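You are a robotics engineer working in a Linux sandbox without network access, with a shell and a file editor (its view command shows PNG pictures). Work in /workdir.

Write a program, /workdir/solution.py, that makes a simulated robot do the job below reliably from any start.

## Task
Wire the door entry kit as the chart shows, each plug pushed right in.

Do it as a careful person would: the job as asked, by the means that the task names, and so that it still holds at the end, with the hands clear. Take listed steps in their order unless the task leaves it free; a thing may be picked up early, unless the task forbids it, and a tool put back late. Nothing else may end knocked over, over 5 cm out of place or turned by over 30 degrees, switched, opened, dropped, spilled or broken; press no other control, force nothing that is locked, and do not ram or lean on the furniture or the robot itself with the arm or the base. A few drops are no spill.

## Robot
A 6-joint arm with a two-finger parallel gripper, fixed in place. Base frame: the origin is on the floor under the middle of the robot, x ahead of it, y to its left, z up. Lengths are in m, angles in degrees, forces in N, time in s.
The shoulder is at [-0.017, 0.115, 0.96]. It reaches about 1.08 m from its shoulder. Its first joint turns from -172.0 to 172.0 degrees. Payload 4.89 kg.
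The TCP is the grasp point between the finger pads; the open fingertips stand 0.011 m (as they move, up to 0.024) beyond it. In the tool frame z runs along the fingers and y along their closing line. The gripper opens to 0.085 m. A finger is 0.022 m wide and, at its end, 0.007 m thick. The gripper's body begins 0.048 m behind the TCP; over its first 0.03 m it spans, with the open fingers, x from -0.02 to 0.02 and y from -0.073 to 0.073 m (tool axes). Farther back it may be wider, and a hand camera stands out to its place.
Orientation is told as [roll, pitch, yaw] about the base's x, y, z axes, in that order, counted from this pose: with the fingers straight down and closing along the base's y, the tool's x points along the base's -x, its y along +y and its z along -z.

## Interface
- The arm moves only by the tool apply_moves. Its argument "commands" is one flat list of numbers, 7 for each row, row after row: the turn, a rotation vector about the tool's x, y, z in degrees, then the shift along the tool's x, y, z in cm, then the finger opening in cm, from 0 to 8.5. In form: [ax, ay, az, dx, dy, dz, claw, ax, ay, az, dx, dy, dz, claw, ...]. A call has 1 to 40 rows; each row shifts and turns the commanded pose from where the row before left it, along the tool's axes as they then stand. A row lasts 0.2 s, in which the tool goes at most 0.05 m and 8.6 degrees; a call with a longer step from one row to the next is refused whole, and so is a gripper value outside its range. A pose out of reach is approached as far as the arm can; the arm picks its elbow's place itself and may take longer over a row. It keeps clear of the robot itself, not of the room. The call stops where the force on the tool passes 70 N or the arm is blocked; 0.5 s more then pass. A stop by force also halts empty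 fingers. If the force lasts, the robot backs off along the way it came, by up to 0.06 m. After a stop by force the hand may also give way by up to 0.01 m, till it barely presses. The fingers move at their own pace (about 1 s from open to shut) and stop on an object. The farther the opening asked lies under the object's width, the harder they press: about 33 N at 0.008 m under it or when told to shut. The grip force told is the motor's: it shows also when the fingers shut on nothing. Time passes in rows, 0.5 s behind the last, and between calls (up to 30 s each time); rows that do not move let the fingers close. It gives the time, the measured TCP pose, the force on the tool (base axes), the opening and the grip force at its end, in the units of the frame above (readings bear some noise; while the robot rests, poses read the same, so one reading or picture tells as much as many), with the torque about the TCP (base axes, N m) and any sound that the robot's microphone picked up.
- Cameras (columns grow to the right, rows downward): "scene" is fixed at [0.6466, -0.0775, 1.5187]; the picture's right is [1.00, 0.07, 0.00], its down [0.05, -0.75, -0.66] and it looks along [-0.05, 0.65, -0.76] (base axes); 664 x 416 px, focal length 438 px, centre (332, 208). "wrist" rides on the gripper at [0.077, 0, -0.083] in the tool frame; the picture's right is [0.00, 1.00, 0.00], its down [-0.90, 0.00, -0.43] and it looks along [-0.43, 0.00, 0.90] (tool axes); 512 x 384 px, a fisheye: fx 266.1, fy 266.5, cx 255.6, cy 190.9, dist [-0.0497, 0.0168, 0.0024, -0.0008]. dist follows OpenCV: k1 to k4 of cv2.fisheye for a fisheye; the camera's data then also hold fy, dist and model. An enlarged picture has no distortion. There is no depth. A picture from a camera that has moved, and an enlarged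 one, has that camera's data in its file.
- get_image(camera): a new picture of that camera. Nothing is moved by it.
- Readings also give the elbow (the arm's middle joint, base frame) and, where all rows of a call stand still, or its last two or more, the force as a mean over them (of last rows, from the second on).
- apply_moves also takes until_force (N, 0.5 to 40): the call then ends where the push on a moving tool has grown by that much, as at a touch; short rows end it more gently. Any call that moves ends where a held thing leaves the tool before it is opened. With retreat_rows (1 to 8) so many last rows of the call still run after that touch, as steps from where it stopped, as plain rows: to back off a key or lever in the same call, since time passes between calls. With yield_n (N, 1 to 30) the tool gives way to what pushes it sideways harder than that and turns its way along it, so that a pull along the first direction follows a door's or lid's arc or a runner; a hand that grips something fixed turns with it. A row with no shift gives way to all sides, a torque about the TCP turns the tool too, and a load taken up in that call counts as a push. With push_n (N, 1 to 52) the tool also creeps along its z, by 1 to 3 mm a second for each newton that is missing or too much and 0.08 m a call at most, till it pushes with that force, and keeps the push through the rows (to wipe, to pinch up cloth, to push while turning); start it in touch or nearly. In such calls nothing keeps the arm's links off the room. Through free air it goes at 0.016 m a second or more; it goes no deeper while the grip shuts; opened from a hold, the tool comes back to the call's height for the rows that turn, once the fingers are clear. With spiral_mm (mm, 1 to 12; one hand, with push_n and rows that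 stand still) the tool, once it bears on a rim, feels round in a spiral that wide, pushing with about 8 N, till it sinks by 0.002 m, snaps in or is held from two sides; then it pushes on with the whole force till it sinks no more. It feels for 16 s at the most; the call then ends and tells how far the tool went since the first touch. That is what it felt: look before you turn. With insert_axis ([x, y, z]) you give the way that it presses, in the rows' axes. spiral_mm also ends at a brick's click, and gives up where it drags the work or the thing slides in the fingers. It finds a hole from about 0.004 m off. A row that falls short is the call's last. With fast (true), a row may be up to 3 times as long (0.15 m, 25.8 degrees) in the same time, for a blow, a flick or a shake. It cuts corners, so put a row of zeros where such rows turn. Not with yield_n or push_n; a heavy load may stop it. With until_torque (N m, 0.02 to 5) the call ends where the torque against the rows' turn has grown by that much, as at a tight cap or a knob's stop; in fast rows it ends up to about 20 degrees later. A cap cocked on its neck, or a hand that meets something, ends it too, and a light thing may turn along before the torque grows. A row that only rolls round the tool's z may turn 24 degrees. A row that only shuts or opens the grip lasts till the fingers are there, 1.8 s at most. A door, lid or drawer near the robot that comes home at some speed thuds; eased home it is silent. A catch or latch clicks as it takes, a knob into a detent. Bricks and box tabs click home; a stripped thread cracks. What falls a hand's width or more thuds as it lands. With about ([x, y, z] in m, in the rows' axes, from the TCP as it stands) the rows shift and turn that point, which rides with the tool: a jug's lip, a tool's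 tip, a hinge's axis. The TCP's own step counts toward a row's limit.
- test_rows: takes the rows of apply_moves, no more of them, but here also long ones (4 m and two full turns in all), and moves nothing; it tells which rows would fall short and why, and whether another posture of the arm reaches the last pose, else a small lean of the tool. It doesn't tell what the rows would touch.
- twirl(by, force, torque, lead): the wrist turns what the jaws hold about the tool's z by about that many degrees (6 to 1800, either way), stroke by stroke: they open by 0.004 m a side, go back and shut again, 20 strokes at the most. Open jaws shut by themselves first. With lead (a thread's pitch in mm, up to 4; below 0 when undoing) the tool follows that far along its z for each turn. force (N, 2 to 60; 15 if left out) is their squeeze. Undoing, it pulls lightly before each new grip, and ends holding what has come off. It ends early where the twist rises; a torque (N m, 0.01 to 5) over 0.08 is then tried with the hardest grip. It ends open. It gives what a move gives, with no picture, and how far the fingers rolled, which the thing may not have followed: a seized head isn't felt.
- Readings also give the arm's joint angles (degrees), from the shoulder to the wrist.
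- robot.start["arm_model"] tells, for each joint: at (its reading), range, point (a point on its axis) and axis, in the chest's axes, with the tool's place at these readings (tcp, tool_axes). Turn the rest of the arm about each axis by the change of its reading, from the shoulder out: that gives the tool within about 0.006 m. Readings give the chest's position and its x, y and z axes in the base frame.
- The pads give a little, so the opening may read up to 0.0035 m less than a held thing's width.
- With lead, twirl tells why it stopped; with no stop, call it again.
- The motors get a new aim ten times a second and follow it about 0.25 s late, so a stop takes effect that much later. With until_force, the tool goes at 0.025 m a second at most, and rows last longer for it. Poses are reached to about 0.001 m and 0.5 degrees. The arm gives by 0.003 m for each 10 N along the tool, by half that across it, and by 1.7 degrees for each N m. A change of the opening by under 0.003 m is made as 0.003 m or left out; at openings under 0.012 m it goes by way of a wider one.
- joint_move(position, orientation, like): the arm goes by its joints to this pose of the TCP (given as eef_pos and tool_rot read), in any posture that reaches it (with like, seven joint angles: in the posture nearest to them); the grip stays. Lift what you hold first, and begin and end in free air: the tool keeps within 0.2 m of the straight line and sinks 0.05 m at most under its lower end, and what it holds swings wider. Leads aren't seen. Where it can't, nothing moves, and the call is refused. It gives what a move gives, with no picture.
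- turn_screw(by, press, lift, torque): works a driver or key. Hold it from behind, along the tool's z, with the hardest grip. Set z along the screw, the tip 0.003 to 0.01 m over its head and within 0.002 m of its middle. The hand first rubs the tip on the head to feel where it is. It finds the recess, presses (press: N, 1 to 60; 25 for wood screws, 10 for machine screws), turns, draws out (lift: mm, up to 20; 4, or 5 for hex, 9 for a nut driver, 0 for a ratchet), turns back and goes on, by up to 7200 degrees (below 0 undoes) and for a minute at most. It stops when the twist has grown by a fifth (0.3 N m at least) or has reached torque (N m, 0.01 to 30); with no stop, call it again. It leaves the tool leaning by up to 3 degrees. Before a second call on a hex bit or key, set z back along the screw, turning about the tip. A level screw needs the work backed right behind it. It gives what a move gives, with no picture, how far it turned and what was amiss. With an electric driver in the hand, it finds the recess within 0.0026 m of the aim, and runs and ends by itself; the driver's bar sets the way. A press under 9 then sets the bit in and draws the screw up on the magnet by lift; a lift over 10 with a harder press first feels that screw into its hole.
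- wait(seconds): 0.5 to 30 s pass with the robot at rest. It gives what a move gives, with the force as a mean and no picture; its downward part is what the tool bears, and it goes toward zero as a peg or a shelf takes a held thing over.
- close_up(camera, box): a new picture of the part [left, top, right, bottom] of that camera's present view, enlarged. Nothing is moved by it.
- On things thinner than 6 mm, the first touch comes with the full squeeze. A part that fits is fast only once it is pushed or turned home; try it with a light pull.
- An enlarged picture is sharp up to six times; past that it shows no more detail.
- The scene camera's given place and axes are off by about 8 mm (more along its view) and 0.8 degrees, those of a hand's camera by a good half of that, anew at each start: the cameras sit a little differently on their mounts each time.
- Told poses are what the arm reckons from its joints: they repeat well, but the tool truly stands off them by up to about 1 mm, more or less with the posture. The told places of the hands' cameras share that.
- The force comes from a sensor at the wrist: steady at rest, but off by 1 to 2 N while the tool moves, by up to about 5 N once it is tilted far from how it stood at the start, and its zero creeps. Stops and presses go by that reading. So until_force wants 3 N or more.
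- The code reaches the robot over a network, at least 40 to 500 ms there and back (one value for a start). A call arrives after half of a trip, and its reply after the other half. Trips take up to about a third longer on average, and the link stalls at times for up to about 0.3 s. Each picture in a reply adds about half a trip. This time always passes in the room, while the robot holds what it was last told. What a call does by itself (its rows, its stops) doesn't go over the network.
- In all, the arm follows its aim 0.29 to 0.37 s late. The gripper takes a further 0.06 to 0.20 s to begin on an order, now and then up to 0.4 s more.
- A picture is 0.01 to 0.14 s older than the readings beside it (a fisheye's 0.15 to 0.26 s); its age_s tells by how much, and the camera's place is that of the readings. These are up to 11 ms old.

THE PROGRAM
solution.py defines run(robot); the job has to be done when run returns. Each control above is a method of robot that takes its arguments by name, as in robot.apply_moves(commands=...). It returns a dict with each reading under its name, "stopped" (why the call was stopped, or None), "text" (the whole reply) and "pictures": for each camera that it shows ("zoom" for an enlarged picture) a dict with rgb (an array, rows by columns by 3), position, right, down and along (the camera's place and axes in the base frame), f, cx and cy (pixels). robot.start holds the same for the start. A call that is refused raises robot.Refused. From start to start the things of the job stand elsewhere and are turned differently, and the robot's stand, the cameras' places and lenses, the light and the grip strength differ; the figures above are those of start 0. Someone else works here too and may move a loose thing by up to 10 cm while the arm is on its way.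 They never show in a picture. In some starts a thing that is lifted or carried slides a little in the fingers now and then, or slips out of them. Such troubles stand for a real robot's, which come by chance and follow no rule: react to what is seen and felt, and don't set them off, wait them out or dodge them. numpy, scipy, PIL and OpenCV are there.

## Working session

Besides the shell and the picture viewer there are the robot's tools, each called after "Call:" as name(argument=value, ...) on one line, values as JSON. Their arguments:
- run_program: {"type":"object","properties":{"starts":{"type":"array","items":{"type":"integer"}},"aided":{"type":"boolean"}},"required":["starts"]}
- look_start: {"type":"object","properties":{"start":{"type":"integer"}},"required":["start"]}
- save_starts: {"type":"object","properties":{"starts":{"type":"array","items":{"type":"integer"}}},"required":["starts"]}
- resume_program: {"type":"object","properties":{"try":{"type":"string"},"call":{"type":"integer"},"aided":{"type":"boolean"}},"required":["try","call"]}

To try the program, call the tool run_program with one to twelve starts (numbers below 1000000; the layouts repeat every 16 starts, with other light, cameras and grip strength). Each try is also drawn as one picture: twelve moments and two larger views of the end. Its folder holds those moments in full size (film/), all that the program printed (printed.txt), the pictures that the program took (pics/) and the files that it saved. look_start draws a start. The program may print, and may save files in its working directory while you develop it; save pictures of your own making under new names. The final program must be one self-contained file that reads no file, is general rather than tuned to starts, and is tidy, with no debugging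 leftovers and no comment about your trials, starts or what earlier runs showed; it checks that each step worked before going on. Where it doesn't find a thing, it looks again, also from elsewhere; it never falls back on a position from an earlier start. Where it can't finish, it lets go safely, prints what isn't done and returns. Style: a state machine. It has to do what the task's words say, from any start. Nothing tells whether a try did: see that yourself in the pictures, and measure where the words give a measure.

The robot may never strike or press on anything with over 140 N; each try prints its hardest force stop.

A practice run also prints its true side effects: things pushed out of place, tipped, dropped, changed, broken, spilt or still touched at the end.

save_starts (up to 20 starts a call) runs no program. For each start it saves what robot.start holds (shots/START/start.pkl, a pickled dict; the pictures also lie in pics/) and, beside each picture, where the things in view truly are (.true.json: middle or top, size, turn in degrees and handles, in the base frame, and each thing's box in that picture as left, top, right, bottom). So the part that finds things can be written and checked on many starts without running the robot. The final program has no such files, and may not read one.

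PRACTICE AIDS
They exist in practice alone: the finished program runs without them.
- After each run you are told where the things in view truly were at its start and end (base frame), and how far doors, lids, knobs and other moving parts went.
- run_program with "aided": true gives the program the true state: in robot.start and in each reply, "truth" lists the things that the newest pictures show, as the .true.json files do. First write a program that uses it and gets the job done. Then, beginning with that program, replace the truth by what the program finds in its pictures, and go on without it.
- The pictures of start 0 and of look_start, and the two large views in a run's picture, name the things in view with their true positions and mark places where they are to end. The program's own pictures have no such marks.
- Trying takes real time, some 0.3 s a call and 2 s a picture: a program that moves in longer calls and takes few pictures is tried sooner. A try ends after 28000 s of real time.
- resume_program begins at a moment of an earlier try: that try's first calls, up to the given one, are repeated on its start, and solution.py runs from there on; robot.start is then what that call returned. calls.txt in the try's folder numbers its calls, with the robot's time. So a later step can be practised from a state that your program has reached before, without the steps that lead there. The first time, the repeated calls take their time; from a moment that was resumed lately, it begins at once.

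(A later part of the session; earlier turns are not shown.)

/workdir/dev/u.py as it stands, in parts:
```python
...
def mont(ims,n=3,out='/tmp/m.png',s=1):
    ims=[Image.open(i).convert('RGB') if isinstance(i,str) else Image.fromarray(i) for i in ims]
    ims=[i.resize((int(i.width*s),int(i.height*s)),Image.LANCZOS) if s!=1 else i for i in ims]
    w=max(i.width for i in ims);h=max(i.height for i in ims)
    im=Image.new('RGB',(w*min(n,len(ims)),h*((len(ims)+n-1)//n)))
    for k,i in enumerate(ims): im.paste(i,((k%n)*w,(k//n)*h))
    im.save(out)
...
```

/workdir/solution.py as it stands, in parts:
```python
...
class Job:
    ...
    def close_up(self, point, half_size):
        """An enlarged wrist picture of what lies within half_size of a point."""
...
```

Call:
run_program(starts=[123458])

```text
start 123458: the program ran to its end; ended at 1087 s after 495 calls; force stops 0; side effects: none; picture: runs/022_start123458/film.png
truly, at the start (base frame, m): red lead middle [0.406, 0.506, 0.741]; red plug middle [0.408, 0.629, 0.747], turned -22.0 degrees; red plug middle [0.491, 0.579, 0.749], turned -22.0 degrees; blue lead middle [0.52, 0.537, 0.744]; blue plug middle [0.548, 0.657, 0.747], turned -43.0 degrees; blue plug middle [0.611, 0.593, 0.747], turned -45.0 degrees; green lead middle [0.368, 0.699, 0.743]; green plug middle [0.34, 0.812, 0.747], turned -9.0 degrees; green plug middle [0.429, 0.799, 0.747], turned -9.0 degrees; yellow lead middle [0.592, 0.306, 0.741]; yellow plug middle [0.677, 0.386, 0.747], turned -68.0 degrees; yellow plug middle [0.708, 0.302, 0.747], turned -69.0 degrees; orange lead middle [0.613, 0.424, 0.743]; orange plug middle [0.656, 0.532, 0.747], turned -44.0 degrees; orange plug middle [0.72, 0.469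, 0.747], turned -44.0 degrees; white lead middle [0.477, 0.573, 0.743]
truly, at the end (base frame, m): red lead middle [0.434, 0.723, 0.756]; red plug middle [0.575, 0.702, 0.774], turned -44.0 degrees; red plug middle [0.426, 0.851, 0.774], turned -46.0 degrees; blue lead middle [0.505, 0.655, 0.755]; blue plug middle [0.626, 0.652, 0.774], turned -44.0 degrees; blue plug middle [0.478, 0.798, 0.774], turned -46.0 degrees; green lead middle [0.523, 0.651, 0.766]; green plug middle [0.528, 0.748, 0.774], turned -45.0 degrees; yellow lead middle [0.612, 0.534, 0.758]; yellow plug middle [0.601, 0.677, 0.774], turned -45.0 degrees; yellow plug middle [0.751, 0.527, 0.774], turned -46.0 degrees; orange lead middle [0.668, 0.47, 0.754]; orange plug middle [0.677, 0.601, 0.774], turned -44.0 degrees; orange plug middle [0.8, 0.478, 0.774], turned -46.0 degrees; white lead middle [0.716, 0.435, 0.759]; white plug middle [0.851, 0.427, 0.774], turned -45.0 degrees
All six leads are wired.
```

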